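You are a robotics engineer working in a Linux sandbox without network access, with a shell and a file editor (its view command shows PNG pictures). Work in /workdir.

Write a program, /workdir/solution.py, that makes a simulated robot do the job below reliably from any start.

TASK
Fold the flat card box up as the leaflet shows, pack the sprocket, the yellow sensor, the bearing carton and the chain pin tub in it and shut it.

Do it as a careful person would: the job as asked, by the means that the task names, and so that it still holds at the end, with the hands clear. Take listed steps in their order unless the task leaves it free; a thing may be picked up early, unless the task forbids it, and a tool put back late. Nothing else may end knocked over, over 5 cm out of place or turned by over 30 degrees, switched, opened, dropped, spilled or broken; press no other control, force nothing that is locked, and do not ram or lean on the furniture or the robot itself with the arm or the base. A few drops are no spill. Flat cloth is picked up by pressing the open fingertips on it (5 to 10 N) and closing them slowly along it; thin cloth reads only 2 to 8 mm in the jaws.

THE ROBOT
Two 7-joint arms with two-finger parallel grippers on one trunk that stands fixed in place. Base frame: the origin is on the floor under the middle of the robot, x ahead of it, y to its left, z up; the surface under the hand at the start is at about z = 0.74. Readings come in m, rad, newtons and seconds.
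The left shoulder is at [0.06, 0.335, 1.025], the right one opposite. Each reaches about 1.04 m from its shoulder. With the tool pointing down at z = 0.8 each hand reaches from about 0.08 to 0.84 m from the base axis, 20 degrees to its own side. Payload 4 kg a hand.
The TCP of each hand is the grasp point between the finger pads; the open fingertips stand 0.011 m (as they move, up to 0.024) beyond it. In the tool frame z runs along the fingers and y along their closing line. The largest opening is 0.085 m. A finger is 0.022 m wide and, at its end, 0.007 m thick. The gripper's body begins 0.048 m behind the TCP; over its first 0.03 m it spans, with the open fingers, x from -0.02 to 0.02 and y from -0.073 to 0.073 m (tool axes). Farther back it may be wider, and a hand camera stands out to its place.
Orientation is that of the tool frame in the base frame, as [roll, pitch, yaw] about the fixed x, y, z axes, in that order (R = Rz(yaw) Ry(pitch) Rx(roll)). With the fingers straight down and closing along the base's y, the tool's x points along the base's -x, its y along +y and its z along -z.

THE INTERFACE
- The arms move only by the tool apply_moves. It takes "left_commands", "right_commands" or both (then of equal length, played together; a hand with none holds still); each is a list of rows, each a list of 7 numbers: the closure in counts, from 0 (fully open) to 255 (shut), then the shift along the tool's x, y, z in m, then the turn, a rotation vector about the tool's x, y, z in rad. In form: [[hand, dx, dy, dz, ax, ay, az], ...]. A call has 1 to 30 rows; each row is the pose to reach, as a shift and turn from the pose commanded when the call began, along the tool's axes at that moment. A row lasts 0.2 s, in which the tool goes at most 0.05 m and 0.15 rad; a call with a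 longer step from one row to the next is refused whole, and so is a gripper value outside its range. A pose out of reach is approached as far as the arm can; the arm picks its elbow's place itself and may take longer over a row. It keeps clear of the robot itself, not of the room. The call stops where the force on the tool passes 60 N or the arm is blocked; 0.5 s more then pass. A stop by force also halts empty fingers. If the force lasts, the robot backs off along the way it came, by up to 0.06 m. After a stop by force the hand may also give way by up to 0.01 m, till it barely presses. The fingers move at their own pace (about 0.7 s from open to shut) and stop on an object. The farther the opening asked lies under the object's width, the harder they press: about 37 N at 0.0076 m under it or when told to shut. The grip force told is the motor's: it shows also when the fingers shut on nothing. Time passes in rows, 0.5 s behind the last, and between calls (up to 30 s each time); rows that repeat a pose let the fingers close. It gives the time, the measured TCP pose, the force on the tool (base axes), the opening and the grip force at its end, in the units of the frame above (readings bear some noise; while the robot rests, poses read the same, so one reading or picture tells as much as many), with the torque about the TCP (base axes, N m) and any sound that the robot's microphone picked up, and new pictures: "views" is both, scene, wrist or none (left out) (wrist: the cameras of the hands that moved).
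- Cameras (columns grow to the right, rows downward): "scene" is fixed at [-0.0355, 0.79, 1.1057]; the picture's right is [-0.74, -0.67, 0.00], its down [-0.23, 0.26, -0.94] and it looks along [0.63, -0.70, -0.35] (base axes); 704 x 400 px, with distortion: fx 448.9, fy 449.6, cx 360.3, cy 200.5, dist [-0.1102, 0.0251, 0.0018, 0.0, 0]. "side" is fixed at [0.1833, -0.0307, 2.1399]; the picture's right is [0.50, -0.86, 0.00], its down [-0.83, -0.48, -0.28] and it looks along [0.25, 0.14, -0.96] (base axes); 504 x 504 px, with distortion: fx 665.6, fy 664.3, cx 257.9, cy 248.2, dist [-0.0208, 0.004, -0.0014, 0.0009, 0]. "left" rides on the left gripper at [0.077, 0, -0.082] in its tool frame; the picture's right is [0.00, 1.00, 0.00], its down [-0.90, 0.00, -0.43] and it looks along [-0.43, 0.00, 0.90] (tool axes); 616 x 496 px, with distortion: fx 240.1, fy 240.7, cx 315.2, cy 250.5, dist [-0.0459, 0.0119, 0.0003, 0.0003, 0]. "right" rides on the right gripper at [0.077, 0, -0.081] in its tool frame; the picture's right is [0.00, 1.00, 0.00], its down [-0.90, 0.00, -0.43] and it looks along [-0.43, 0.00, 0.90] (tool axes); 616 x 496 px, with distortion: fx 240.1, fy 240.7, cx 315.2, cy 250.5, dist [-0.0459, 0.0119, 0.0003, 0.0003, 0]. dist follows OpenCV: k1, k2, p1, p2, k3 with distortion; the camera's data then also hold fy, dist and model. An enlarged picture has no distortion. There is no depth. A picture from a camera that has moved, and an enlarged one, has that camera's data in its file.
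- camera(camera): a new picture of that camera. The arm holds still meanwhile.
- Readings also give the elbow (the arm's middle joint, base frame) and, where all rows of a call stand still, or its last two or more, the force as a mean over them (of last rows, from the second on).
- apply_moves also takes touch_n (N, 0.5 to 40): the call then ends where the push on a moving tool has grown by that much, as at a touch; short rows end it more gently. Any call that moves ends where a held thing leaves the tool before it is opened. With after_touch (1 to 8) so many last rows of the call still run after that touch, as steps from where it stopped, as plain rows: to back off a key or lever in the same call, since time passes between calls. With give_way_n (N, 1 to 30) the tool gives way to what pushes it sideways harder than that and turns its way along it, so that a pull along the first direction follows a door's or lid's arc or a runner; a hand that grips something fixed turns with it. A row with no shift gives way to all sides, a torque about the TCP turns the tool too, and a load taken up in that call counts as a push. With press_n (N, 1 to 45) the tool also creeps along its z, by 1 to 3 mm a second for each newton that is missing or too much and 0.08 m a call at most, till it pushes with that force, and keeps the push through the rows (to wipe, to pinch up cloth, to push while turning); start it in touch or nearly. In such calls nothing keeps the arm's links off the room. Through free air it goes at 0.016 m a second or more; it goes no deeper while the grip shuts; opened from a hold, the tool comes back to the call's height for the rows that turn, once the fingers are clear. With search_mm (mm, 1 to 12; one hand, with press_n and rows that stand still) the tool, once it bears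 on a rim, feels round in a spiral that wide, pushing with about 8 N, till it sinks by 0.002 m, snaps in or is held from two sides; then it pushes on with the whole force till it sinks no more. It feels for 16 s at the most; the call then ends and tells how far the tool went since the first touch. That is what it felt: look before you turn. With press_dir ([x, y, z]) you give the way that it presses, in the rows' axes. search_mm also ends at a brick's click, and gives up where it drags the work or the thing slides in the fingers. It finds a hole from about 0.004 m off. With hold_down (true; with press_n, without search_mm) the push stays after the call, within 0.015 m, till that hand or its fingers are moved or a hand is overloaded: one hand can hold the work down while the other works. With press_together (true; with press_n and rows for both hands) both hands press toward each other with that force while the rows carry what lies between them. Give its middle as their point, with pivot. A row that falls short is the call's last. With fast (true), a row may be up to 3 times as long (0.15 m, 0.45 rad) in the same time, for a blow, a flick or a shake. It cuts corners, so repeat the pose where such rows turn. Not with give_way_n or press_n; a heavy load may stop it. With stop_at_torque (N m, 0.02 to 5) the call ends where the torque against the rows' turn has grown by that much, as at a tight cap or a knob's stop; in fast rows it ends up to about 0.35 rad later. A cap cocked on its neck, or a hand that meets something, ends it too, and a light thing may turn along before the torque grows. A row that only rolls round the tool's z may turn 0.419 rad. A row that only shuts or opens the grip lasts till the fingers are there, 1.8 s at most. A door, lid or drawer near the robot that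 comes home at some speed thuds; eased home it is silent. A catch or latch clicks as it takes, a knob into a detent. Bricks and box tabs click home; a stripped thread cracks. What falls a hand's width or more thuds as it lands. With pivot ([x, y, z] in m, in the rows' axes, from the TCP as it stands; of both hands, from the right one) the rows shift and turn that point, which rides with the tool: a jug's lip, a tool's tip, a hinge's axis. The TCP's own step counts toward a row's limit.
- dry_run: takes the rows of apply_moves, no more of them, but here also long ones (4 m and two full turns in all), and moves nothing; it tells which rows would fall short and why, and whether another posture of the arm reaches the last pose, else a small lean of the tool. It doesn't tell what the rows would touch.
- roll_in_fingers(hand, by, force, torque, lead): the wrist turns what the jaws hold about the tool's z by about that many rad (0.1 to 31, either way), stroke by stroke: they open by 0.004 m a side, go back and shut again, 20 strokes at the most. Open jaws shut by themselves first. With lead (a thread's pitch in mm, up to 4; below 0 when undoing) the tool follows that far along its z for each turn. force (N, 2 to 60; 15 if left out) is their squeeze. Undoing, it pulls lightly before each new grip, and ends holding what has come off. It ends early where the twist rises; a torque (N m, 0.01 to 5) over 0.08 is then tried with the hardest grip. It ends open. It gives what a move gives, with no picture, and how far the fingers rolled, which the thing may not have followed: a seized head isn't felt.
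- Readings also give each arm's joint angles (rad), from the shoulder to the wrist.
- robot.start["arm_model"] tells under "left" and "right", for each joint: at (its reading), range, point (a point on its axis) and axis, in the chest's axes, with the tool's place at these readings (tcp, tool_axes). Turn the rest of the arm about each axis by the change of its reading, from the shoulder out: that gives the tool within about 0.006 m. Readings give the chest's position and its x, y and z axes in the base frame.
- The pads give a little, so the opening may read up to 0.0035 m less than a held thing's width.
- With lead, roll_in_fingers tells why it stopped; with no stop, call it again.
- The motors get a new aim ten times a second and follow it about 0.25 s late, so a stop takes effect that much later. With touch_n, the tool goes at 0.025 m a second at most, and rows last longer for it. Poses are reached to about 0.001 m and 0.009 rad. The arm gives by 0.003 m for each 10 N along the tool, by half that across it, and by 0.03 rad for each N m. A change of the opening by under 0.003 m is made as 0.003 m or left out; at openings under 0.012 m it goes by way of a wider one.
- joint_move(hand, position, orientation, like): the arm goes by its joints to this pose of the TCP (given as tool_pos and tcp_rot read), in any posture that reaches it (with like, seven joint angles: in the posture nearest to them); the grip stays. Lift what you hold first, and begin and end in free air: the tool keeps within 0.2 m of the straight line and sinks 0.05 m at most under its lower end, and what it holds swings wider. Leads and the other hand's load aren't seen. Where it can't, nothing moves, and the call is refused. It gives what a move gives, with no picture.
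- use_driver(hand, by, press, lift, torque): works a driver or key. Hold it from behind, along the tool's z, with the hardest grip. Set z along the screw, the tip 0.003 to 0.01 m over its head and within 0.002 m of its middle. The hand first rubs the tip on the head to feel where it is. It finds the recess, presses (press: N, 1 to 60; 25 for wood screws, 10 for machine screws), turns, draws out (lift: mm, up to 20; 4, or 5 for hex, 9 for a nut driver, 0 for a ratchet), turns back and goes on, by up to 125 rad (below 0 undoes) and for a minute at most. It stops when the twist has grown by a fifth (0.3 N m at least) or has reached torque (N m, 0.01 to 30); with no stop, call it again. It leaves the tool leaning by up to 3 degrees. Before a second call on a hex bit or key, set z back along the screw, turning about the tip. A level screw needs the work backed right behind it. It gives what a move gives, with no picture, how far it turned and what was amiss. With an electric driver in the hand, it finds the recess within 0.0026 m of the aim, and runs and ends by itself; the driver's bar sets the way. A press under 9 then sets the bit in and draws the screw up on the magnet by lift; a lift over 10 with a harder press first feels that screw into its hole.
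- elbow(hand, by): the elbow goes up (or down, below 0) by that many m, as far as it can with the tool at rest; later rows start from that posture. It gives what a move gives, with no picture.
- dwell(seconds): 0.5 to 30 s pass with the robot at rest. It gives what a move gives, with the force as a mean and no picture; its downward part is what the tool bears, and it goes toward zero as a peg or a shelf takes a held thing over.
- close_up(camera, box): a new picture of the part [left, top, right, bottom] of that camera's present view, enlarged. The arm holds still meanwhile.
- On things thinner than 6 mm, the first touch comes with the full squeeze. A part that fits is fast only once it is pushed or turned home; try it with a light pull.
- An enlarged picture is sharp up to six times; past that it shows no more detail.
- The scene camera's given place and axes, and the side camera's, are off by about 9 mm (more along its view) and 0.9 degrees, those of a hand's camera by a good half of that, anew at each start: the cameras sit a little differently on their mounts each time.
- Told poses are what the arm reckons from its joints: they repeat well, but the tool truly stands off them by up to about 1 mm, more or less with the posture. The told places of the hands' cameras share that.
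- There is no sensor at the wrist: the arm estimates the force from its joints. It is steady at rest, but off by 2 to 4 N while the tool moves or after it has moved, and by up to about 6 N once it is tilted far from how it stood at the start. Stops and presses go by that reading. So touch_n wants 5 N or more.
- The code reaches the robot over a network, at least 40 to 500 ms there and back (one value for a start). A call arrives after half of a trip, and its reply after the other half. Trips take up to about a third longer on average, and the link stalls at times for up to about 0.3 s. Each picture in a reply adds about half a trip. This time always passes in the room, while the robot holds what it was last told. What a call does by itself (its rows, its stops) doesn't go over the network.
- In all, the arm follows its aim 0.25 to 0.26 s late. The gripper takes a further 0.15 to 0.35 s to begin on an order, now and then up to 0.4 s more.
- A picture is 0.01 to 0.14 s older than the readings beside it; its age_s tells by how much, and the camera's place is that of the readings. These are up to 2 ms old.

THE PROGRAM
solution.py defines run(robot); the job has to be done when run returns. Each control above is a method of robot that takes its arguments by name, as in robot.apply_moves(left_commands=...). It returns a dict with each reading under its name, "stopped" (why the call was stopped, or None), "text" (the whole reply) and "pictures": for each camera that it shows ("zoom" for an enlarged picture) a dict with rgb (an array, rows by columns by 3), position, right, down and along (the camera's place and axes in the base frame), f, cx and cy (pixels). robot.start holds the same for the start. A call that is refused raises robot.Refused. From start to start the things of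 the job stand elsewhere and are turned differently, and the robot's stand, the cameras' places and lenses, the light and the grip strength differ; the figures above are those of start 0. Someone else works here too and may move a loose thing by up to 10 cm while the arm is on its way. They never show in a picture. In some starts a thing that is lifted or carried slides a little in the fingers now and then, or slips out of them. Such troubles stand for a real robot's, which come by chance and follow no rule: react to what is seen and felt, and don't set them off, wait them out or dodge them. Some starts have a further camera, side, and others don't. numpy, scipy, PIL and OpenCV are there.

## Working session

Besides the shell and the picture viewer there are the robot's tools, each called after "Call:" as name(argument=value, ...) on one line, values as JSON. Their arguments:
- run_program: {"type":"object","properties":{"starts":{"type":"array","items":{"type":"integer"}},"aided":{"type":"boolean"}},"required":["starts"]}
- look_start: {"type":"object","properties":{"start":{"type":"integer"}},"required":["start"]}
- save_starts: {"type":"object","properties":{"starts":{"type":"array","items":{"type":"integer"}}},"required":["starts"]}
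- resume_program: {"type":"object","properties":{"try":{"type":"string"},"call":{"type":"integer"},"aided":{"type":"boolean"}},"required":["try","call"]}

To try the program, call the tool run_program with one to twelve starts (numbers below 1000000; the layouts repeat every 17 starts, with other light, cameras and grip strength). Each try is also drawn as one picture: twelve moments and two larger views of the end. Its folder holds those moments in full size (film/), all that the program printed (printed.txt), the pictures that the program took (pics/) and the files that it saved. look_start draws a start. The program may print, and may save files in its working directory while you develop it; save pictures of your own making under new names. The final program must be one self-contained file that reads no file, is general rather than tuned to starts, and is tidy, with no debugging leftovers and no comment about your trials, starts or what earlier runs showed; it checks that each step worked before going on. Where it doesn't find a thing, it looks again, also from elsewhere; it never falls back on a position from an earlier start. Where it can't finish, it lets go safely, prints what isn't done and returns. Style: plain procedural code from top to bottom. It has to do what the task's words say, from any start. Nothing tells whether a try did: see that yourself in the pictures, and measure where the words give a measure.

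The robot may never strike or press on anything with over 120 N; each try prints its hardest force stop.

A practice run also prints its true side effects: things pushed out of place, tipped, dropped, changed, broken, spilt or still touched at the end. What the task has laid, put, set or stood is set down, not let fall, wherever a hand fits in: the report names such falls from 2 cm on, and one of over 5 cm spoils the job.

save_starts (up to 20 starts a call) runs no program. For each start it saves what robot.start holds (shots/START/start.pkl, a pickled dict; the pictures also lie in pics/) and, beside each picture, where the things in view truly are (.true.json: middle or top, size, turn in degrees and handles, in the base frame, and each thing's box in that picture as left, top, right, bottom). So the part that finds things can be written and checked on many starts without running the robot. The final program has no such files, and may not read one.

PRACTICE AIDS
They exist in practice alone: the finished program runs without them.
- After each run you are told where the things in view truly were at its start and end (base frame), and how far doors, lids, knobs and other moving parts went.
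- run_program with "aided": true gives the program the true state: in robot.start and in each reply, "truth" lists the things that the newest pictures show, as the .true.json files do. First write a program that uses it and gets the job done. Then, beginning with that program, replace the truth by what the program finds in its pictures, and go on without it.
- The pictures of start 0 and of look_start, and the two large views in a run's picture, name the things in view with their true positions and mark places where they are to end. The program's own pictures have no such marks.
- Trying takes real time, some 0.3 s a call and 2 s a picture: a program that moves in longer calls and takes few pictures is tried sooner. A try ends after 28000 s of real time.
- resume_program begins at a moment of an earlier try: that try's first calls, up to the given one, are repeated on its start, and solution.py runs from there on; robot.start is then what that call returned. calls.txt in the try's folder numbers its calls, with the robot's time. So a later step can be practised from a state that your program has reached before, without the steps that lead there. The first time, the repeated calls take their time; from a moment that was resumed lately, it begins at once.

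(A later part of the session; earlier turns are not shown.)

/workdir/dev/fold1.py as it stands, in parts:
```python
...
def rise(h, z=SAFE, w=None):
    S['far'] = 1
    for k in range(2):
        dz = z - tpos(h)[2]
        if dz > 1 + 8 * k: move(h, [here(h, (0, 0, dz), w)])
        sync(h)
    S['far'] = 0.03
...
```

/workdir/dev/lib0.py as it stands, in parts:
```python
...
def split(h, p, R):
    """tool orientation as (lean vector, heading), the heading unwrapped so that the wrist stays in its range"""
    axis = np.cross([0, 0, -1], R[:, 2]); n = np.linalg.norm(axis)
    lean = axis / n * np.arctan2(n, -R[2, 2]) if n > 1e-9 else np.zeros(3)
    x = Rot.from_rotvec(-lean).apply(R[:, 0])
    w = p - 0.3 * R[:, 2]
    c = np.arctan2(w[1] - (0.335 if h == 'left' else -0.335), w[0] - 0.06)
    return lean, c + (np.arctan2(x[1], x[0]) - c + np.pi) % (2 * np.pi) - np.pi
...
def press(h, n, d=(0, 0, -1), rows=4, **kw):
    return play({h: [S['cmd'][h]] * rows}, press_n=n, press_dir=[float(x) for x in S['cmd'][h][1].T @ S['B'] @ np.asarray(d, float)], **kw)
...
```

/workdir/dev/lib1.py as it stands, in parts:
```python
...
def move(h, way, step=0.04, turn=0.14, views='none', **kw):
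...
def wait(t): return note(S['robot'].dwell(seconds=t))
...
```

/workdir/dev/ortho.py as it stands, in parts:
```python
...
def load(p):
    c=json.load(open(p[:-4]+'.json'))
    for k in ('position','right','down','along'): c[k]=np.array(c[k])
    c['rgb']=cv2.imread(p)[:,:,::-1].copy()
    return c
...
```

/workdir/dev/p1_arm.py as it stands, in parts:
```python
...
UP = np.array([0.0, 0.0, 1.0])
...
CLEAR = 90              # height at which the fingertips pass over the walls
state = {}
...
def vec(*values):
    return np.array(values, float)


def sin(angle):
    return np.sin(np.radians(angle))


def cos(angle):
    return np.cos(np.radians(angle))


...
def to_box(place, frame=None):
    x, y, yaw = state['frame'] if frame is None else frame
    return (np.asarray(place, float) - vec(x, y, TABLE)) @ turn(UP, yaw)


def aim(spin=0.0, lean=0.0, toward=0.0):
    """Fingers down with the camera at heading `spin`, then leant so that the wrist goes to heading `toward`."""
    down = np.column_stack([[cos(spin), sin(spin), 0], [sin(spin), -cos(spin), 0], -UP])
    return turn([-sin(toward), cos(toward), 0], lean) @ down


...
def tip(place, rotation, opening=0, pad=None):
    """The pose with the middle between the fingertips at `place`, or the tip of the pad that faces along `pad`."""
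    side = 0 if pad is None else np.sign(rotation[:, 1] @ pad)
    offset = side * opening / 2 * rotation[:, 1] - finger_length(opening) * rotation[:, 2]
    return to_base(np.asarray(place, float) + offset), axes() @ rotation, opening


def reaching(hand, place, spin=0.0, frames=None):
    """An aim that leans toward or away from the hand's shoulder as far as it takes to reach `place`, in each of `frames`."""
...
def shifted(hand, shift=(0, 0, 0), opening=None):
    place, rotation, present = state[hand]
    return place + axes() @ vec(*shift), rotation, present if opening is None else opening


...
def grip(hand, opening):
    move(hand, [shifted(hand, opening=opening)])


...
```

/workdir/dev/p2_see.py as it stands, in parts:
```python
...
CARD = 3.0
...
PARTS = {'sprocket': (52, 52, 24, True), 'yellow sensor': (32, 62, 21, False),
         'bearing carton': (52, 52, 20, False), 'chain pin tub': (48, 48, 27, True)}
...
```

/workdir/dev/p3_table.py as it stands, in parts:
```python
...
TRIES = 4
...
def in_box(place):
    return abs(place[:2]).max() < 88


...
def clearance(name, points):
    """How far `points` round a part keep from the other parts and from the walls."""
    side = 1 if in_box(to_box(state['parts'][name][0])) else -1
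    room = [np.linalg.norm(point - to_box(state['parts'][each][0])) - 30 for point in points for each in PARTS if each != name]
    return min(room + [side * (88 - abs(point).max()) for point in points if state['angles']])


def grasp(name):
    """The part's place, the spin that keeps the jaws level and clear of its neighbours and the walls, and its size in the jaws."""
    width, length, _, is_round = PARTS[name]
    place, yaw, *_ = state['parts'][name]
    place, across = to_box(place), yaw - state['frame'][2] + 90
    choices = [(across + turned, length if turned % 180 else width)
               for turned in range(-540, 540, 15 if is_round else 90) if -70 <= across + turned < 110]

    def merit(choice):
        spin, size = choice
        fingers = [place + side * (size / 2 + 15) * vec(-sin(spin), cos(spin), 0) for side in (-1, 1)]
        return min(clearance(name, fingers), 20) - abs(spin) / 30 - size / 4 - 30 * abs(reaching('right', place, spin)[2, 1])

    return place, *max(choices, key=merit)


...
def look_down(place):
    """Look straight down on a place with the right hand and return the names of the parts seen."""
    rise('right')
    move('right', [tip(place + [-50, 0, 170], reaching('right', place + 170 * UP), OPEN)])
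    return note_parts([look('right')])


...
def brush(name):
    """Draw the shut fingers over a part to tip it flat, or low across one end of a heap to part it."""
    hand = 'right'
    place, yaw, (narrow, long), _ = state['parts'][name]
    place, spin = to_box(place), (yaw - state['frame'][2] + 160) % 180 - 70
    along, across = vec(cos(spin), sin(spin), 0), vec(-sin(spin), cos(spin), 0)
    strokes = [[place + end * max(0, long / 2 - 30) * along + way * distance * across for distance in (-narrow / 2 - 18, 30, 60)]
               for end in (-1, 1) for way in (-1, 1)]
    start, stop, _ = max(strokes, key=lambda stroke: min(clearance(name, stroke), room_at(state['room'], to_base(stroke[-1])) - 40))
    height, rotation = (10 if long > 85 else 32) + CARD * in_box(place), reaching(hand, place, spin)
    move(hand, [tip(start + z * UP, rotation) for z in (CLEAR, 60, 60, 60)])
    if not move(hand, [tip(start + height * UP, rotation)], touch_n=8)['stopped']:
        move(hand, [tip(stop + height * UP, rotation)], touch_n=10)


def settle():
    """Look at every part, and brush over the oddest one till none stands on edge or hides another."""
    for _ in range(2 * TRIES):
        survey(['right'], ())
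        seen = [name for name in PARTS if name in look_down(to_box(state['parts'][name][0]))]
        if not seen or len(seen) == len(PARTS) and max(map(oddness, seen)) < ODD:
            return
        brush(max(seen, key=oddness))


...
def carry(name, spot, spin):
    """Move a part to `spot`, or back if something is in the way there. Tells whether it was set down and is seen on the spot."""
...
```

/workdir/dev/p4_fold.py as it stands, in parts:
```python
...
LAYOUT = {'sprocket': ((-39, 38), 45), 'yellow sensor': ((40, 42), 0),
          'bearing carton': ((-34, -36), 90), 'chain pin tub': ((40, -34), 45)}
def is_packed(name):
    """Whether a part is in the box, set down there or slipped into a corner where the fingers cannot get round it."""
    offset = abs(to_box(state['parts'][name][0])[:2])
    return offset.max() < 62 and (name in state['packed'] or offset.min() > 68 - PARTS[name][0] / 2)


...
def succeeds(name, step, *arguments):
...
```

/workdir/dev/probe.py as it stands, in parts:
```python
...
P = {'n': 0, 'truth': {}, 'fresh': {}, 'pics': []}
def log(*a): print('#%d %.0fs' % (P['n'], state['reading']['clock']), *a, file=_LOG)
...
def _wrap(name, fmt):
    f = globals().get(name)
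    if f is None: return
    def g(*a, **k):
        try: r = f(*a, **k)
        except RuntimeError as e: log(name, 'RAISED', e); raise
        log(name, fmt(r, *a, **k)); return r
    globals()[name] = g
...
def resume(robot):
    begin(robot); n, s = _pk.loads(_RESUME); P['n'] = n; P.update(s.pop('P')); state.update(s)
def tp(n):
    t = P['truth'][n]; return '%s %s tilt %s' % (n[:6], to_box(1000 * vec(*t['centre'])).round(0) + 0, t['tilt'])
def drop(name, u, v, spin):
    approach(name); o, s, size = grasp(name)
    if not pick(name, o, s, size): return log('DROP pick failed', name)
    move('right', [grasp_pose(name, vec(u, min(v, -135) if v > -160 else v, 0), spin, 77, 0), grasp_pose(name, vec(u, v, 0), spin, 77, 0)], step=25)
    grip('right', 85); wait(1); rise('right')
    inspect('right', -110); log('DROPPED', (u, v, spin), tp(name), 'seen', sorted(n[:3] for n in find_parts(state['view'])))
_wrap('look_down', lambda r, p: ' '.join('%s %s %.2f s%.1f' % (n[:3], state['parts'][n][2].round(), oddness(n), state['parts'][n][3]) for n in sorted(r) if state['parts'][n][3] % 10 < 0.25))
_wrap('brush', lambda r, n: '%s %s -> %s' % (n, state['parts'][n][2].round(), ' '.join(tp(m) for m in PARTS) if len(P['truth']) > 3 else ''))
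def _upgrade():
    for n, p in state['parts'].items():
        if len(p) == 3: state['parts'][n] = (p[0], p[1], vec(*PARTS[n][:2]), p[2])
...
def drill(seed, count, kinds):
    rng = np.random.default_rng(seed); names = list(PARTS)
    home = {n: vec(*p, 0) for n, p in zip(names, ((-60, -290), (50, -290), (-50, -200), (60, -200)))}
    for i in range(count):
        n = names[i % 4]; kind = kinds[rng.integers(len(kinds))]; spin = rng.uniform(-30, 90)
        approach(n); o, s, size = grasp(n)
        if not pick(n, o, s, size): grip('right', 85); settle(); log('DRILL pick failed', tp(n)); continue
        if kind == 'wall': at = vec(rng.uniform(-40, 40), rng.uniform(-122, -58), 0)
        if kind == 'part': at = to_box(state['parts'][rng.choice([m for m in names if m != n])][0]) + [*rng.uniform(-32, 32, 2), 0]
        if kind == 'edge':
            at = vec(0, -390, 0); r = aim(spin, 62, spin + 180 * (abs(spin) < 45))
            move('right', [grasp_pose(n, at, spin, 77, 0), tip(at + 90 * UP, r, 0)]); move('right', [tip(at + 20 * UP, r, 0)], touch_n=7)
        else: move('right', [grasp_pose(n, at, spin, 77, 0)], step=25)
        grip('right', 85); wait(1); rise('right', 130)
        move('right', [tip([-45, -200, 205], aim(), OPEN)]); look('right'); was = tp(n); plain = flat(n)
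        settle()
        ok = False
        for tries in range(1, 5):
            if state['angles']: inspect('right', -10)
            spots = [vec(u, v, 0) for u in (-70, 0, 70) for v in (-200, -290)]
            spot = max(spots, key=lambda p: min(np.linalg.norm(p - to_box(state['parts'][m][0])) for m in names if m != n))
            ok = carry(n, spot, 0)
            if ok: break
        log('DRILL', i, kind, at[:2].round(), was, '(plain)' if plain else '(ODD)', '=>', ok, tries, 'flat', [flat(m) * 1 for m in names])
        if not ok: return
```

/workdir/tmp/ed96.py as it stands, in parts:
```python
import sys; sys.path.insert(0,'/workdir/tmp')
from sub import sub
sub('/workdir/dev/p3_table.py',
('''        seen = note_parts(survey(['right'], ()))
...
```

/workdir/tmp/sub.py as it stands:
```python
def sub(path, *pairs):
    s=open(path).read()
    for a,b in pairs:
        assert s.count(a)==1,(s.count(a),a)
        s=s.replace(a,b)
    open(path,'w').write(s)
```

Call:
resume_program(try="095_start312", call=319, aided=true)

```text
start 312: the program ran to its end; ended at 960 s after 152 calls; force stops 0; side effects: spare pins is still touched; picture: runs/099_start312/film.png
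truly, at the start (base frame, m): flat card box middle [0.492, 0.168, 0.741], turned 41.0 degrees; sprocket middle [0.438, -0.298, 0.752], turned -139.0 degrees; flat card box inside top [0.49, 0.169, 0.743], turned 41.0 degrees; yellow sensor middle [0.608, -0.114, 0.75], turned -76.0 degrees; bearing carton middle [0.492, -0.114, 0.75], turned -27.0 degrees; chain pin tub middle [0.35, -0.246, 0.753], turned -160.0 degrees; flat card box front wall middle [0.567, 0.08, 0.741], turned to -0.0 degrees (shut 90.0, open 0.0); flat card box right side middle [0.579, 0.243, 0.741], turned to 0.0 degrees (shut 90.0, open 0.0); flat card box wall top middle [0.585, 0.059, 0.741], turned to -0.0 degrees (shut 90.0, open 0.0); flat card box left side middle [0.404, 0.092, 0.741], turned to 0.0 degrees (shut 90.0, open 0.0); flat card box right front ear middle [0.656, 0.154, 0.741], turned to -0.0 degrees (shut 90.0, open 0.0); flat card box back wall middle [0.416, 0.255, 0.741], turned to -0.0 degrees (shut 90.0, open 0.0); flat card box inner wall middle [0.602, 0.038, 0.741], turned to 0.0 degrees (shut 90.0, open 0.0); flat card box left front ear middle [0.48, 0.003, 0.741], turned to -0.0 degrees (shut 90.0, open 0.0); flat card box right back ear middle [0.504, 0.33, 0.741], turned to 0.0 degrees (shut 90.0, open 0.0); flat card box left back ear middle [0.329, 0.18, 0.741], turned to 0.0 degrees (shut 90.0, open 0.0)
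truly, at the end (base frame, m): flat card box middle [0.5, 0.138, 0.741], turned 0.0 degrees; sprocket middle [0.427, -0.063, 0.752], turned -47.0 degrees; flat card box inside top [0.5, 0.14, 0.743], turned 0.0 degrees; yellow sensor middle [0.581, -0.064, 0.756], turned -1.0 degrees; bearing carton middle [0.502, -0.152, 0.75], turned 89.0 degrees; chain pin tub middle [0.492, -0.253, 0.839], turned -145.0 degrees; flat card box lid flap middle [0.502, 0.418, 0.874], turned to 65.0 degrees (shut 90.0, open 0.0); flat card box left lid wing middle [0.414, 0.339, 0.829], turned to 89.6 degrees (shut 90.0, open 0.0); flat card box lid middle [0.501, 0.346, 0.811], turned to -1.3 degrees (shut 90.0, open 0.0); flat card box right lid wing middle [0.587, 0.338, 0.829], turned to 92.9 degrees (shut 90.0, open 0.0); flat card box wall top middle [0.5, 0.05, 0.789], turned to 91.6 degrees (shut 90.0, open 0.0); flat card box front wall middle [0.5, 0.047, 0.766], turned to 89.4 degrees (shut 90.0, open 0.0); flat card box left front ear middle [0.437, 0.05, 0.766], turned to 89.6 degrees (shut 90.0, open 0.0); flat card box inner wall middle [0.5, 0.054, 0.766], turned to 87.6 degrees (shut 90.0, open 0.0); flat card box left back ear middle [0.436, 0.227, 0.766], turned to 89.4 degrees (shut 90.0, open 0.0); flat card box back wall middle [0.501, 0.251, 0.754], turned to 31.8 degrees (shut 90.0, open 0.0)
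truly, parts that move: flat card box front wall turns from 90 (shut) to 0 (open) degrees: -0 at the start, -0 to 89.4 on the way, 89.4 at the end; flat card box right side turns from 90 (shut) to 0 (open) degrees: 0 at the start, 0 to 89.4 on the way, 89.4 at the end; flat card box wall top turns from 90 (shut) to 0 (open) degrees: -0 at the start, -0 to 91.6 on the way, 91.6 at the end; flat card box left side turns from 90 (shut) to 0 (open) degrees: 0 at the start, 0 to 89.4 on the way, 89.4 at the end; flat card box right front ear turns from 90 (shut) to 0 (open) degrees: -0 at the start, -0 to 89.6 on the way, 89.6 at the end; flat card box back wall turns from 90 (shut) to 0 (open) degrees: -0 at the start, -0 to 32.2 on the way, 31.8 at the end; flat card box inner wall turns from 90 (shut) to 0 (open) degrees: 0 at the start, 0 to 87.6 on the way, 87.6 at the end; flat card box left front ear turns from 90 (shut) to 0 (open) degrees: -0 at the start, -0 to 89.6 on the way, 89.6 at the end
Trouble with drill: the right hand could not finish a move (out of reach).
False
```

```bash
cd /workdir && ./lg "" . 9000 | grep "DRILL\|brush\|RAISED\|Trouble" | sed 's/ -> .*//' | cut -c1-150
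```

```text
#349 767s brush bearing carton [59 108]
#378 813s DRILL 0 part [-29 -277] sprock [-32 -266 22] tilt 25 (ODD) => True 1 flat [1, 1, 1, 1]
#421 878s DRILL 1 wall [26 -96] yellow [93 -197 16] tilt 90 (ODD) => True 1 flat [1, 0, 1, 1]
#462 944s DRILL 2 wall [-38 -74] bearin [-53 -18 13] tilt 180 (plain) => True 1 flat [1, 0, 1, 1]
Trouble with drill: the right hand could not finish a move (out of reach).
```

```bash
cd /workdir && python3 - <<'E'
import sys; sys.path.insert(0,'/workdir/tmp')
from sub import sub
sub('/workdir/dev/probe.py',("at = vec(0, -390, 0); r = aim(spin, 62, spin + 180 * (abs(spin) < 45))","at = vec(0, -385, 0); spin = 90; r = aim(90, 72, -90)"),("tip(at + 20 * UP, r, 0)], touch_n=7)","tip(at + 15 * UP, r, 0)], touch_n=7)"),
("        grip('right', 85); wait(1); rise('right', 130)\n","        grip('right', 85); wait(1)\n        if kind == 'edge': move('right', [shifted('right', (0, -50, 20))])\n        rise('right', 130)\n"))
E
cat > dev/r1.py <<'E'
def run(robot):
    resume(robot); _upgrade()
    print(succeeds('drill', drill, 2, 24, ['wall', 'wall', 'part', 'part', 'edge']))
    wait(0.5)
E
./mk 095_start312 319
```

```text
ok
```

Call:
resume_program(try="095_start312", call=319, aided=true)

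```text
start 312: the program ran to its end; ended at 1511 s after 511 calls; force stops 0; side effects: spare eye was dropped, not set down; yellow sensor was let fall 7 cm into its place; picture: runs/100_start312/film.png
truly, at the start (base frame, m): flat card box middle [0.492, 0.168, 0.741], turned 41.0 degrees; sprocket middle [0.438, -0.298, 0.752], turned -139.0 degrees; flat card box inside top [0.49, 0.169, 0.743], turned 41.0 degrees; yellow sensor middle [0.608, -0.114, 0.75], turned -76.0 degrees; bearing carton middle [0.492, -0.114, 0.75], turned -27.0 degrees; chain pin tub middle [0.35, -0.246, 0.753], turned -160.0 degrees; flat card box front wall middle [0.567, 0.08, 0.741], turned to -0.0 degrees (shut 90.0, open 0.0); flat card box right side middle [0.579, 0.243, 0.741], turned to 0.0 degrees (shut 90.0, open 0.0); flat card box wall top middle [0.585, 0.059, 0.741], turned to -0.0 degrees (shut 90.0, open 0.0); flat card box left side middle [0.404, 0.092, 0.741], turned to 0.0 degrees (shut 90.0, open 0.0); flat card box right front ear middle [0.656, 0.154, 0.741], turned to -0.0 degrees (shut 90.0, open 0.0); flat card box back wall middle [0.416, 0.255, 0.741], turned to -0.0 degrees (shut 90.0, open 0.0); flat card box inner wall middle [0.602, 0.038, 0.741], turned to 0.0 degrees (shut 90.0, open 0.0); flat card box left front ear middle [0.48, 0.003, 0.741], turned to -0.0 degrees (shut 90.0, open 0.0); flat card box right back ear middle [0.504, 0.33, 0.741], turned to 0.0 degrees (shut 90.0, open 0.0); flat card box left back ear middle [0.329, 0.18, 0.741], turned to 0.0 degrees (shut 90.0, open 0.0)
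truly, at the end (base frame, m): flat card box middle [0.5, 0.139, 0.741], turned -1.0 degrees; sprocket middle [0.43, -0.063, 0.752], turned 49.0 degrees; flat card box inside top [0.5, 0.14, 0.743], turned -1.0 degrees; yellow sensor middle [0.442, 0.081, 0.759], turned 99.0 degrees; bearing carton middle [0.493, -0.17, 0.75], turned -50.0 degrees; chain pin tub middle [0.35, -0.246, 0.753], turned -160.0 degrees; flat card box lid flap middle [0.504, 0.418, 0.875], turned to 65.0 degrees (shut 90.0, open 0.0); flat card box left lid wing middle [0.415, 0.34, 0.829], turned to 89.6 degrees (shut 90.0, open 0.0); flat card box lid middle [0.503, 0.345, 0.811], turned to -1.2 degrees (shut 90.0, open 0.0); flat card box right lid wing middle [0.589, 0.337, 0.829], turned to 92.9 degrees (shut 90.0, open 0.0); flat card box left back ear middle [0.436, 0.228, 0.766], turned to 89.4 degrees (shut 90.0, open 0.0); flat card box back wall middle [0.501, 0.251, 0.754], turned to 32.0 degrees (shut 90.0, open 0.0); flat card box left front ear middle [0.436, 0.051, 0.766], turned to 89.6 degrees (shut 90.0, open 0.0); flat card box right back ear middle [0.566, 0.226, 0.766], turned to 89.1 degrees (shut 90.0, open 0.0); flat card box wall top middle [0.499, 0.05, 0.789], turned to 91.6 degrees (shut 90.0, open 0.0); flat card box front wall middle [0.499, 0.047, 0.766], turned to 89.4 degrees (shut 90.0, open 0.0)
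truly, parts that move: flat card box front wall turns from 90 (shut) to 0 (open) degrees: -0 at the start, -0 to 89.4 on the way, 89.4 at the end; flat card box right side turns from 90 (shut) to 0 (open) degrees: 0 at the start, 0 to 89.4 on the way, 89.4 at the end; flat card box wall top turns from 90 (shut) to 0 (open) degrees: -0 at the start, -0 to 91.6 on the way, 91.6 at the end; flat card box left side turns from 90 (shut) to 0 (open) degrees: 0 at the start, 0 to 89.4 on the way, 89.4 at the end; flat card box right front ear turns from 90 (shut) to 0 (open) degrees: -0 at the start, -0 to -0 on the way, -0 at the end; flat card box back wall turns from 90 (shut) to 0 (open) degrees: -0 at the start, -0 to 32.2 on the way, 32 at the end; flat card box inner wall turns from 90 (shut) to 0 (open) degrees: 0 at the start, 0 to 87.6 on the way, 87.6 at the end; flat card box left front ear turns from 90 (shut) to 0 (open) degrees: -0 at the start, -0 to 89.6 on the way, 89.6 at the end
True
```

```bash
cd /workdir && ./lg "" . 9000 | grep "DRILL\|brush\|RAISED\|Trouble" | sed 's/ -> .*//' | cut -c1-150
```

```text
#351 772s brush sprocket [38 57]
#380 818s DRILL 0 edge [0 -385] sprock [1 -407 26] tilt 90 (ODD) => True 1 flat [1, 1, 1, 1]
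#410 865s brush yellow sensor [22 60]
#428 895s brush yellow sensor [22 60]
#446 924s brush yellow sensor [22 60]
#464 953s brush yellow sensor [22 60]
#482 984s brush yellow sensor [23 61]
#500 1014s brush yellow sensor [22 60]
#518 1044s brush yellow sensor [22 60]
#536 1074s brush yellow sensor [22 60]
#567 1116s brush yellow sensor [22 62]
#585 1147s brush yellow sensor [22 62]
#603 1177s brush yellow sensor [22 60]
#621 1208s brush yellow sensor [22 62]
#639 1237s brush yellow sensor [23 62]
#657 1266s brush yellow sensor [23 62]
#675 1294s brush yellow sensor [24 60]
#693 1321s brush yellow sensor [24 60]
#724 1360s brush yellow sensor [24 60]
#769 1425s brush yellow sensor [24 62]
#814 1488s brush yellow sensor [24 62]
#829 1509s DRILL 1 wall [-33 -84] yellow [-56 -59 19] tilt 90 (ODD) => False 4 flat [1, 0, 1, 1]
```

```bash
cd /workdir && python3 - <<'E'
import sys; sys.path.insert(0,'/workdir/tmp')
from sub import sub
sub('/workdir/dev/p3_table.py',("(-narrow / 2 - 18, 30, 60)","(-narrow / 2 - 12, 30, 60)"),("(10 if long > 85 else 32)","(10 if long > 85 else 28.5)"),
('''hides another."""
    for _ in range(2 * TRIES):''','''hides another."""
    for _ in range(TRIES):'''))
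sub('/workdir/dev/probe.py',("n = names[i % 4]; kind","n = names[(i + seed) % 4]; kind"))
E
grep -n "survey" runs/100_start312/log.txt | sed -n 3,3p | cut -c1-30; awk '$1>=388 && $1<=394' runs/100_start312/calls.txt | tr '\n' ';'
cat > dev/r1.py <<'E'
def run(robot):
    resume(robot); _upgrade()
    settle(); log('DRILL', tp('yellow sensor'), carry('yellow sensor', vec(70, -290, 0), 0))
    print(succeeds('drill', drill, 3, 20, ['wall', 'wall', 'part', 'part', 'edge']))
    wait(0.5)
E
./mk 100_start312 399
```

```text
31:#399 849s survey [497.9 138
388 833.1 s apply_moves;389 834.7 s dwell;390 836.4 s apply_moves;391 839.6 s apply_moves;392 839.7 s camera;393 841.1 s apply_moves;394 842.9 s apply_moves;ok
```

Call:
resume_program(try="100_start312", call=399, aided=true)

```text
start 312: the program ran to its end; ended at 1692 s after 555 calls; force stops 0; side effects: spare eye was dropped, not set down; yellow sensor was let fall 7 cm into its place; picture: runs/101_start312/film.png
truly, at the start (base frame, m): flat card box middle [0.492, 0.168, 0.741], turned 41.0 degrees; sprocket middle [0.438, -0.298, 0.752], turned -139.0 degrees; flat card box inside top [0.49, 0.169, 0.743], turned 41.0 degrees; yellow sensor middle [0.608, -0.114, 0.75], turned -76.0 degrees; bearing carton middle [0.492, -0.114, 0.75], turned -27.0 degrees; chain pin tub middle [0.35, -0.246, 0.753], turned -160.0 degrees; flat card box front wall middle [0.567, 0.08, 0.741], turned to -0.0 degrees (shut 90.0, open 0.0); flat card box right side middle [0.579, 0.243, 0.741], turned to 0.0 degrees (shut 90.0, open 0.0); flat card box wall top middle [0.585, 0.059, 0.741], turned to -0.0 degrees (shut 90.0, open 0.0); flat card box left side middle [0.404, 0.092, 0.741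], turned to 0.0 degrees (shut 90.0, open 0.0); flat card box right front ear middle [0.656, 0.154, 0.741], turned to -0.0 degrees (shut 90.0, open 0.0); flat card box back wall middle [0.416, 0.255, 0.741], turned to -0.0 degrees (shut 90.0, open 0.0); flat card box inner wall middle [0.602, 0.038, 0.741], turned to 0.0 degrees (shut 90.0, open 0.0); flat card box left front ear middle [0.48, 0.003, 0.741], turned to -0.0 degrees (shut 90.0, open 0.0); flat card box right back ear middle [0.504, 0.33, 0.741], turned to 0.0 degrees (shut 90.0, open 0.0); flat card box left back ear middle [0.329, 0.18, 0.741], turned to 0.0 degrees (shut 90.0, open 0.0)
truly, at the end (base frame, m): flat card box middle [0.499, 0.135, 0.741], turned 0.0 degrees; sprocket middle [0.43, -0.063, 0.752], turned 49.0 degrees; flat card box inside top [0.499, 0.137, 0.743], turned 0.0 degrees; yellow sensor middle [0.442, 0.086, 0.753], turned 96.0 degrees; bearing carton middle [0.493, -0.17, 0.75], turned -50.0 degrees; chain pin tub middle [0.574, -0.059, 0.763], turned -166.0 degrees; flat card box front wall middle [0.499, 0.044, 0.766], turned to 89.4 degrees (shut 90.0, open 0.0); flat card box wall top middle [0.499, 0.047, 0.789], turned to 91.6 degrees (shut 90.0, open 0.0); flat card box inner wall middle [0.499, 0.051, 0.766], turned to 87.6 degrees (shut 90.0, open 0.0); flat card box lid flap middle [0.499, 0.415, 0.875], turned to 65.0 degrees (shut 90.0, open 0.0); flat card box left front ear middle [0.437, 0.047, 0.766], turned to 89.6 degrees (shut 90.0, open 0.0); flat card box right side middle [0.591, 0.136, 0.766], turned to 89.4 degrees (shut 90.0, open 0.0); flat card box left lid wing middle [0.412, 0.336, 0.829], turned to 89.6 degrees (shut 90.0, open 0.0); flat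 card box lid middle [0.499, 0.342, 0.811], turned to -1.2 degrees (shut 90.0, open 0.0); leaflet middle [0.804, 0.043, 0.873], turned -83.0 degrees; flat card box left side middle [0.408, 0.135, 0.766], turned to 89.4 degrees (shut 90.0, open 0.0)
truly, parts that move: flat card box front wall turns from 90 (shut) to 0 (open) degrees: -0 at the start, -0 to 89.4 on the way, 89.4 at the end; flat card box right side turns from 90 (shut) to 0 (open) degrees: 0 at the start, 0 to 89.4 on the way, 89.4 at the end; flat card box wall top turns from 90 (shut) to 0 (open) degrees: -0 at the start, -0 to 91.6 on the way, 91.6 at the end; flat card box left side turns from 90 (shut) to 0 (open) degrees: 0 at the start, 0 to 89.4 on the way, 89.4 at the end; flat card box right front ear turns from 90 (shut) to 0 (open) degrees: -0 at the start, -0 to -0 on the way, -0 at the end; flat card box back wall turns from 90 (shut) to 0 (open) degrees: -0 at the start, -0 to 32.2 on the way, 31.8 at the end; flat card box inner wall turns from 90 (shut) to 0 (open) degrees: 0 at the start, 0 to 87.6 on the way, 87.6 at the end; flat card box left front ear turns from 90 (shut) to 0 (open) degrees: -0 at the start, -0 to 89.6 on the way, 89.6 at the end
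True
```

```bash
cd /workdir && ./lg "" . 9000 | grep "DRILL\|brush\|RAISED\|Trouble" | sed 's/ -> .*//' | cut -c1-150
```

```text
#415 872s brush yellow sensor [24 62]
#432 900s brush yellow sensor [23 62]
#449 925s brush yellow sensor [22 60]
#467 952s brush yellow sensor [22 60]
#496 988s brush yellow sensor [24 56]
#511 1010s DRILL yellow [-56 -48 13] tilt 180 False
#543 1067s brush chain pin tub [34 50]
#561 1094s brush chain pin tub [34 50]
#579 1121s brush chain pin tub [34 51]
#597 1148s brush chain pin tub [34 49]
#632 1202s brush chain pin tub [34 51]
#650 1231s brush chain pin tub [34 51]
#668 1261s brush chain pin tub [35 51]
#686 1287s brush chain pin tub [34 50]
#721 1338s brush chain pin tub [35 51]
#739 1365s brush chain pin tub [34 51]
#757 1393s brush chain pin tub [34 51]
#775 1420s brush chain pin tub [33 51]
#810 1473s brush chain pin tub [34 49]
#828 1500s brush chain pin tub [34 50]
#846 1528s brush chain pin tub [33 50]
#864 1555s brush chain pin tub [34 50]
#899 1608s brush chain pin tub [33 49]
#917 1637s brush chain pin tub [34 51]
#935 1665s brush chain pin tub [34 50]
#953 1691s brush chain pin tub [34 50]
#953 1691s DRILL 0 edge [0 -385] chain [11 -407 24] tilt 87 (ODD) => False 4 flat [1, 1, 1, 0]
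```

```bash
cd /workdir && python3 - <<'E'
import sys; sys.path.insert(0,'/workdir/tmp')
from sub import sub
sub('/workdir/dev/p3_table.py',('''    height, rotation = (10 if long > 85 else 28.5) + CARD * in_box(place), reaching(hand, place, spin)
''','''    height = CARD * in_box(place) + (10 if long > 85 else 29 if narrow > 0.8 * PARTS[name][0] else PARTS[name][0] - 5)
    rotation = reaching(hand, place, spin)
'''),
('''    """Draw the shut fingers over a part to tip it flat, or low across one end of a heap to part it."""''',
'''    """Draw the shut fingers low across one end of a heap, just over a flat part's height, or across the top of a part on edge."""'''))
sub('/workdir/dev/probe.py',("for tries in range(1, 5):","for tries in range(1, 4):"))
E
cat > dev/r1.py <<'E'
def run(robot):
    resume(robot); _upgrade()
    print(succeeds('drill', drill, 3, 20, ['wall', 'wall', 'part', 'part', 'edge']))
    wait(0.5)
E
./mk 095_start312 319
```

```text
ok
```

Call:
resume_program(try="095_start312", call=319, aided=true)

```text
start 312: the program ran to its end; ended at 1526 s after 525 calls; force stops 0; side effects: spare eye was dropped, not set down; yellow sensor was let fall 6 cm into its place; picture: runs/102_start312/film.png
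truly, at the start (base frame, m): flat card box middle [0.492, 0.168, 0.741], turned 41.0 degrees; sprocket middle [0.438, -0.298, 0.752], turned -139.0 degrees; flat card box inside top [0.49, 0.169, 0.743], turned 41.0 degrees; yellow sensor middle [0.608, -0.114, 0.75], turned -76.0 degrees; bearing carton middle [0.492, -0.114, 0.75], turned -27.0 degrees; chain pin tub middle [0.35, -0.246, 0.753], turned -160.0 degrees; flat card box front wall middle [0.567, 0.08, 0.741], turned to -0.0 degrees (shut 90.0, open 0.0); flat card box right side middle [0.579, 0.243, 0.741], turned to 0.0 degrees (shut 90.0, open 0.0); flat card box wall top middle [0.585, 0.059, 0.741], turned to -0.0 degrees (shut 90.0, open 0.0); flat card box left side middle [0.404, 0.092, 0.741], turned to 0.0 degrees (shut 90.0, open 0.0); flat card box right front ear middle [0.656, 0.154, 0.741], turned to -0.0 degrees (shut 90.0, open 0.0); flat card box back wall middle [0.416, 0.255, 0.741], turned to -0.0 degrees (shut 90.0, open 0.0); flat card box inner wall middle [0.602, 0.038, 0.741], turned to 0.0 degrees (shut 90.0, open 0.0); flat card box left front ear middle [0.48, 0.003, 0.741], turned to -0.0 degrees (shut 90.0, open 0.0); flat card box right back ear middle [0.504, 0.33, 0.741], turned to 0.0 degrees (shut 90.0, open 0.0); flat card box left back ear middle [0.329, 0.18, 0.741], turned to 0.0 degrees (shut 90.0, open 0.0)
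truly, at the end (base frame, m): flat card box middle [0.496, 0.142, 0.741], turned -2.0 degrees; sprocket middle [0.632, -0.046, 0.752], turned -23.0 degrees; flat card box inside top [0.496, 0.143, 0.743], turned -2.0 degrees; yellow sensor middle [0.497, 0.02, 0.75], turned 114.0 degrees; bearing carton middle [0.557, -0.154, 0.75], turned -2.0 degrees; chain pin tub middle [0.426, -0.06, 0.753], turned -110.0 degrees; flat card box lid flap middle [0.504, 0.421, 0.874], turned to 65.0 degrees (shut 90.0, open 0.0); flat card box left front ear middle [0.43, 0.055, 0.766], turned to 89.6 degrees (shut 90.0, open 0.0); flat card box wall top middle [0.493, 0.053, 0.789], turned to 91.6 degrees (shut 90.0, open 0.0); flat card box left lid wing middle [0.414, 0.345, 0.828], turned to 89.6 degrees (shut 90.0, open 0.0); flat card box front wall middle [0.493, 0.05, 0.766], turned to 89.4 degrees (shut 90.0, open 0.0); flat card box inner wall middle [0.493, 0.057, 0.766], turned to 87.6 degrees (shut 90.0, open 0.0); flat card box lid middle [0.502, 0.349, 0.81], turned to -1.1 degrees (shut 90.0, open 0.0); flat card box left side middle [0.404, 0.144, 0.766], turned to 89.4 degrees (shut 90.0, open 0.0); flat card box right lid wing middle [0.588, 0.34, 0.828], turned to 92.9 degrees (shut 90.0, open 0.0); flat card box right side middle [0.587, 0.139, 0.766], turned to 89.4 degrees (shut 90.0, open 0.0)
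truly, parts that move: flat card box front wall turns from 90 (shut) to 0 (open) degrees: -0 at the start, -0 to 89.4 on the way, 89.4 at the end; flat card box right side turns from 90 (shut) to 0 (open) degrees: 0 at the start, 0 to 89.4 on the way, 89.4 at the end; flat card box wall top turns from 90 (shut) to 0 (open) degrees: -0 at the start, -0 to 91.6 on the way, 91.6 at the end; flat card box left side turns from 90 (shut) to 0 (open) degrees: 0 at the start, 0 to 89.4 on the way, 89.4 at the end; flat card box right front ear turns from 90 (shut) to 0 (open) degrees: -0 at the start, -0 to 89.6 on the way, 89.6 at the end; flat card box back wall turns from 90 (shut) to 0 (open) degrees: -0 at the start, -0 to 32.2 on the way, 31.5 at the end; flat card box inner wall turns from 90 (shut) to 0 (open) degrees: 0 at the start, 0 to 87.6 on the way, 87.6 at the end; flat card box left front ear turns from 90 (shut) to 0 (open) degrees: -0 at the start, -0 to 89.6 on the way, 89.6 at the end
True
```

```bash
cd /workdir && ./lg "" . 9000 | grep "DRILL\|brush\|RAISED\|Trouble" | sed 's/ -> .*//' | cut -c1-150
```

```text
#351 771s brush chain pin tub [67 122]
#380 817s DRILL 0 edge [0 -385] chain [-6 -367 13] tilt 0 (plain) => True 1 flat [1, 1, 1, 1]
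#421 883s DRILL 1 wall [7 -116] sprock [8 -122 12] tilt 0 (plain) => True 1 flat [1, 1, 1, 1]
#451 930s brush yellow sensor [45 56]
#469 958s brush yellow sensor [45 56]
#487 988s brush yellow sensor [45 56]
#505 1017s brush yellow sensor [45 56]
#520 1042s DRILL 2 wall [-27 -75] yellow [-33 -30 13] tilt 180 (plain) => True 1 flat [1, 1, 1, 1]
#552 1093s brush bearing carton [65 70]
#570 1123s brush yellow sensor [60 125]
#588 1149s brush yellow sensor [46 59]
#606 1177s brush yellow sensor [46 58]
#621 1202s DRILL 3 part [-63 -294] bearin [-61 -295 31] tilt 0 (ODD) => True 1 flat [1, 1, 1, 1]
#662 1263s DRILL 4 wall [19 -61] chain [23 -56 16] tilt 0 (plain) => True 1 flat [1, 1, 1, 1]
#686 1304s brush yellow sensor [45 57]
#704 1333s brush yellow sensor [46 58]
#722 1360s brush yellow sensor [46 57]
#740 1387s brush yellow sensor [46 59]
#740 1387s DRILL pick failed sprock [145 -181 12] tilt 0
#843 1524s DRILL 6 wall [-17 -122] yellow [8 -119 10] tilt 180 (plain) => False 3 flat [1, 1, 1, 1]
```

```bash
cd /workdir && ./lg "" . 9000 | sed -n '/^#66[2-9]/,/^#686/p' | grep -v "moved" | cut -c1-130 | head -12; python3 - <<'E'
import pickle,glob,cv2,numpy as np
d='runs/102_start312'
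M=pickle.load(open(d+'/meta.pkl','rb')); fs=sorted(glob.glob(d+'/pics/*_right.png'),key=lambda f:int(f.split('/')[-1].split('_')[0]))
print(len(M),len(fs))
off=len(fs)-len(M)
ims=[]
for n in (444,665,679,846-4):
    k=min(range(len(M)),key=lambda i:abs(M[i]['n']-n))
    im=cv2.imread(fs[k+off])[60:340,160:480].copy(); cv2.putText(im,str(M[k]['n']),(4,16),0,0.55,(0,255,255),1); ims.append(im)
cv2.imwrite('tmp/m.png',np.hstack(ims))
E
```

```text
#662 1263s look_down cha [51 52] 1.09 s0.1
#662 1263s carry chain pin tub True to [417 -59] off [7 0] vis err [-3 1] tilt 0
#662 1263s DRILL 4 wall [19 -61] chain [23 -56 16] tilt 0 (plain) => True 1 flat [1, 1, 1, 1]
#667 1272s pick sprocket False w0.0 g13 vis err [-65 -11] tilt 0
#675 1286s survey [491.8 139 -1.5] {'bea': [555, -153], 'yel': [411, -206], 'cha': [425, -58], 'spr': [630, -45]}
#677 1289s look_down spr [45 46] 1.16 s0.1
#679 1291s look_down yel [38 57] 1.17 s0.1
#681 1294s look_down bea [55 56] 1.07 s0.1
#683 1296s look_down cha [51 51] 1.06 s0.1
#686 1304s brush yellow sensor [45 57] -> sprock [145 -181 12] tilt 0 yellow [-66 -348 10] tilt 180 bearin [73 -291 10] tilt 0 cha
158 159
```

View /workdir/tmp/m.png

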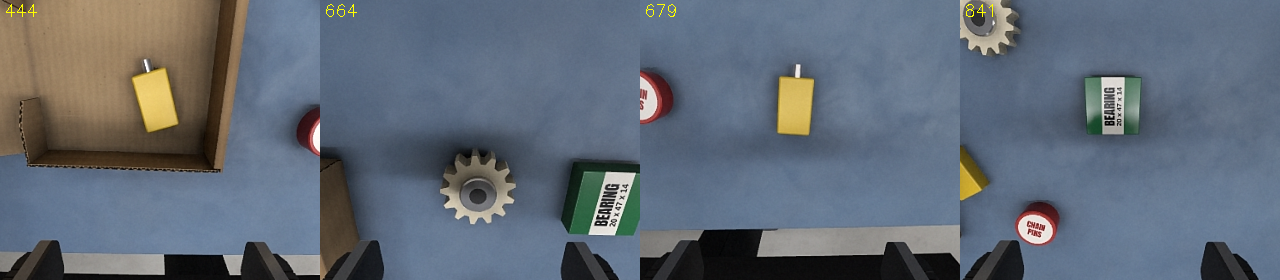

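```bash
cd /workdir && cat > tmp/ed97.py <<'E'
import sys; sys.path.insert(0,'/workdir/tmp')
from sub import sub
sub('/workdir/dev/p3_table.py',
('''        seen = [name for name in PARTS if name in look_down(to_box(state['parts'][name][0]))]
''','''        seen = {name: state['parts'][name] for name in PARTS if name in look_down(to_box(state['parts'][name][0]))}
        state['parts'].update(seen)
'''),
('''def grasp(name):
''','''def fingers(place, spin, size):
    return [place + side * (size / 2 + 15) * vec(-sin(spin), cos(spin), 0) for side in (-1, 1)]


def grasp(name):
'''),
('''        fingers = [place + side * (size / 2 + 15) * vec(-sin(spin), cos(spin), 0) for side in (-1, 1)]
        return min(clearance(name, fingers), 20) - abs''','''        return min(clearance(name, fingers(place, spin, size)), 20) - abs'''),
('''def settle():
''','''def drag_free(name):
    """If the fingers have little room round a part, press on its top and drag it to where they have more."""
    hand = 'right'
    place, spin, size = grasp(name)
    shifts = [distance * vec(cos(angle), sin(angle), 0) for distance in (0, 20, 40) for angle in range(0, 360, 30)]
    shift = max(shifts, key=lambda shift: min(25, clearance(name, [place + shift, *fingers(place + shift, spin, size)])))
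    if shift.any():
        rotation = reaching(hand, place, spin)
        move(hand, [tip(place + z * UP, rotation) for z in (CLEAR, 60, 60, 60)])
        if move(hand, [tip(place + 10 * UP, rotation)], touch_n=7)['stopped']:
            press(hand, 9, -UP, [shifted(hand)] * 4 + [shifted(hand, shift)], step=6)
        look_down(place + shift)


def settle():
'''),
('''        settle()
    return arrived''','''        settle()
        drag_free(name)
    return arrived'''))
sub('/workdir/dev/p4_fold.py',
('''    """Whether a part is in the box, set down there or slipped into a corner where the fingers cannot get round it."""
    offset = abs(to_box(state['parts'][name][0])[:2])
    return offset.max() < 62 and (name in state['packed'] or offset.min() > 68 - PARTS[name][0] / 2)
''','''    """Whether a part is in the box, set down there or slipped into its own corner, where the fingers cannot get round it."""
    offset = to_box(state['parts'][name][0])[:2] * np.sign(LAYOUT[name][0])
    return abs(offset).max() < 66 and (name in state['packed'] or offset.min() > 68 - PARTS[name][0] / 2)
'''))
sub('/workdir/dev/probe.py',("        settle()\n        ok","        settle(); drag_free(n)\n        ok"),
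("def _upgrade():","_wrap('drag_free', lambda r, n: tp(n) if len(P['truth']) > 3 else n)\ndef _upgrade():"))
E
python3 tmp/ed97.py; tail -1 runs/102_start312/calls.txt
cat > dev/r1.py <<'E'
def run(robot):
    resume(robot); _upgrade()
    log('DRILL', tp('yellow sensor'), [carry('yellow sensor', vec(-60, -300, 0), 0) for _ in range(2)])
    print(succeeds('drill', drill, 4, 24, ['wall', 'wall', 'wall', 'part', 'part', 'edge']))
    wait(0.5)
E
./mk 102_start312 843
```

```text
844 1526.0 s dwell
ok
```

Call:
resume_program(try="102_start312", call=843, aided=true)

```text
start 312: the program ran to its end; ended at 4453 s after 1944 calls; force stops 0; side effects: spare bearing was dropped, not set down; bearing carton was let fall 5 cm into its place; picture: runs/103_start312/film.png
truly, at the start (base frame, m): flat card box middle [0.492, 0.168, 0.741], turned 41.0 degrees; sprocket middle [0.438, -0.298, 0.752], turned -139.0 degrees; flat card box inside top [0.49, 0.169, 0.743], turned 41.0 degrees; yellow sensor middle [0.608, -0.114, 0.75], turned -76.0 degrees; bearing carton middle [0.492, -0.114, 0.75], turned -27.0 degrees; chain pin tub middle [0.35, -0.246, 0.753], turned -160.0 degrees; flat card box front wall middle [0.567, 0.08, 0.741], turned to -0.0 degrees (shut 90.0, open 0.0); flat card box right side middle [0.579, 0.243, 0.741], turned to 0.0 degrees (shut 90.0, open 0.0); flat card box wall top middle [0.585, 0.059, 0.741], turned to -0.0 degrees (shut 90.0, open 0.0); flat card box left side middle [0.404, 0.092, 0.741], turned to 0.0 degrees (shut 90.0, open 0.0); flat card box right front ear middle [0.656, 0.154, 0.741], turned to -0.0 degrees (shut 90.0, open 0.0); flat card box back wall middle [0.416, 0.255, 0.741],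 turned to -0.0 degrees (shut 90.0, open 0.0); flat card box inner wall middle [0.602, 0.038, 0.741], turned to 0.0 degrees (shut 90.0, open 0.0); flat card box left front ear middle [0.48, 0.003, 0.741], turned to -0.0 degrees (shut 90.0, open 0.0); flat card box right back ear middle [0.504, 0.33, 0.741], turned to 0.0 degrees (shut 90.0, open 0.0); flat card box left back ear middle [0.329, 0.18, 0.741], turned to 0.0 degrees (shut 90.0, open 0.0)
truly, at the end (base frame, m): flat card box middle [0.497, 0.145, 0.741], turned -1.0 degrees; sprocket middle [0.421, -0.056, 0.752], turned -12.0 degrees; flat card box inside top [0.497, 0.147, 0.743], turned -1.0 degrees; yellow sensor middle [0.429, -0.144, 0.75], turned 89.0 degrees; bearing carton middle [0.562, -0.058, 0.75], turned 177.0 degrees; chain pin tub middle [0.611, -0.148, 0.763], turned 105.0 degrees; flat card box lid flap middle [0.503, 0.426, 0.873], turned to 65.0 degrees (shut 90.0, open 0.0); flat card box left lid wing middle [0.414, 0.348, 0.828], turned to 89.6 degrees (shut 90.0, open 0.0); flat card box lid middle [0.501, 0.353, 0.81], turned to -1.3 degrees (shut 90.0, open 0.0); flat card box wall top middle [0.496, 0.057, 0.789], turned to 91.4 degrees (shut 90.0, open 0.0); flat card box front wall middle [0.496, 0.053, 0.766], turned to 89.4 degrees (shut 90.0, open 0.0); flat card box inner wall middle [0.496, 0.06, 0.766], turned to 87.8 degrees (shut 90.0, open 0.0); flat card box right lid wing middle [0.587, 0.344, 0.828], turned to 92.9 degrees (shut 90.0, open 0.0); flat card box left front ear middle [0.433, 0.058, 0.766], turned to 89.6 degrees (shut 90.0, open 0.0); leaflet middle [0.804, 0.043, 0.873], turned -83.0 degrees; flat card box right side middle [0.589, 0.143, 0.766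], turned to 89.4 degrees (shut 90.0, open 0.0)
truly, parts that move: flat card box front wall turns from 90 (shut) to 0 (open) degrees: -0 at the start, -0 to 89.4 on the way, 89.4 at the end; flat card box right side turns from 90 (shut) to 0 (open) degrees: 0 at the start, 0 to 89.4 on the way, 89.4 at the end; flat card box wall top turns from 90 (shut) to 0 (open) degrees: -0 at the start, -0 to 91.6 on the way, 91.4 at the end; flat card box left side turns from 90 (shut) to 0 (open) degrees: 0 at the start, 0 to 89.4 on the way, 89.4 at the end; flat card box right front ear turns from 90 (shut) to 0 (open) degrees: -0 at the start, -0 to 89.6 on the way, 89.6 at the end; flat card box back wall turns from 90 (shut) to 0 (open) degrees: -0 at the start, -0 to 32.2 on the way, 31.3 at the end; flat card box inner wall turns from 90 (shut) to 0 (open) degrees: 0 at the start, 0 to 87.8 on the way, 87.8 at the end; flat card box left front ear turns from 90 (shut) to 0 (open) degrees: -0 at the start, -0 to 89.6 on the way, 89.6 at the end
True
```

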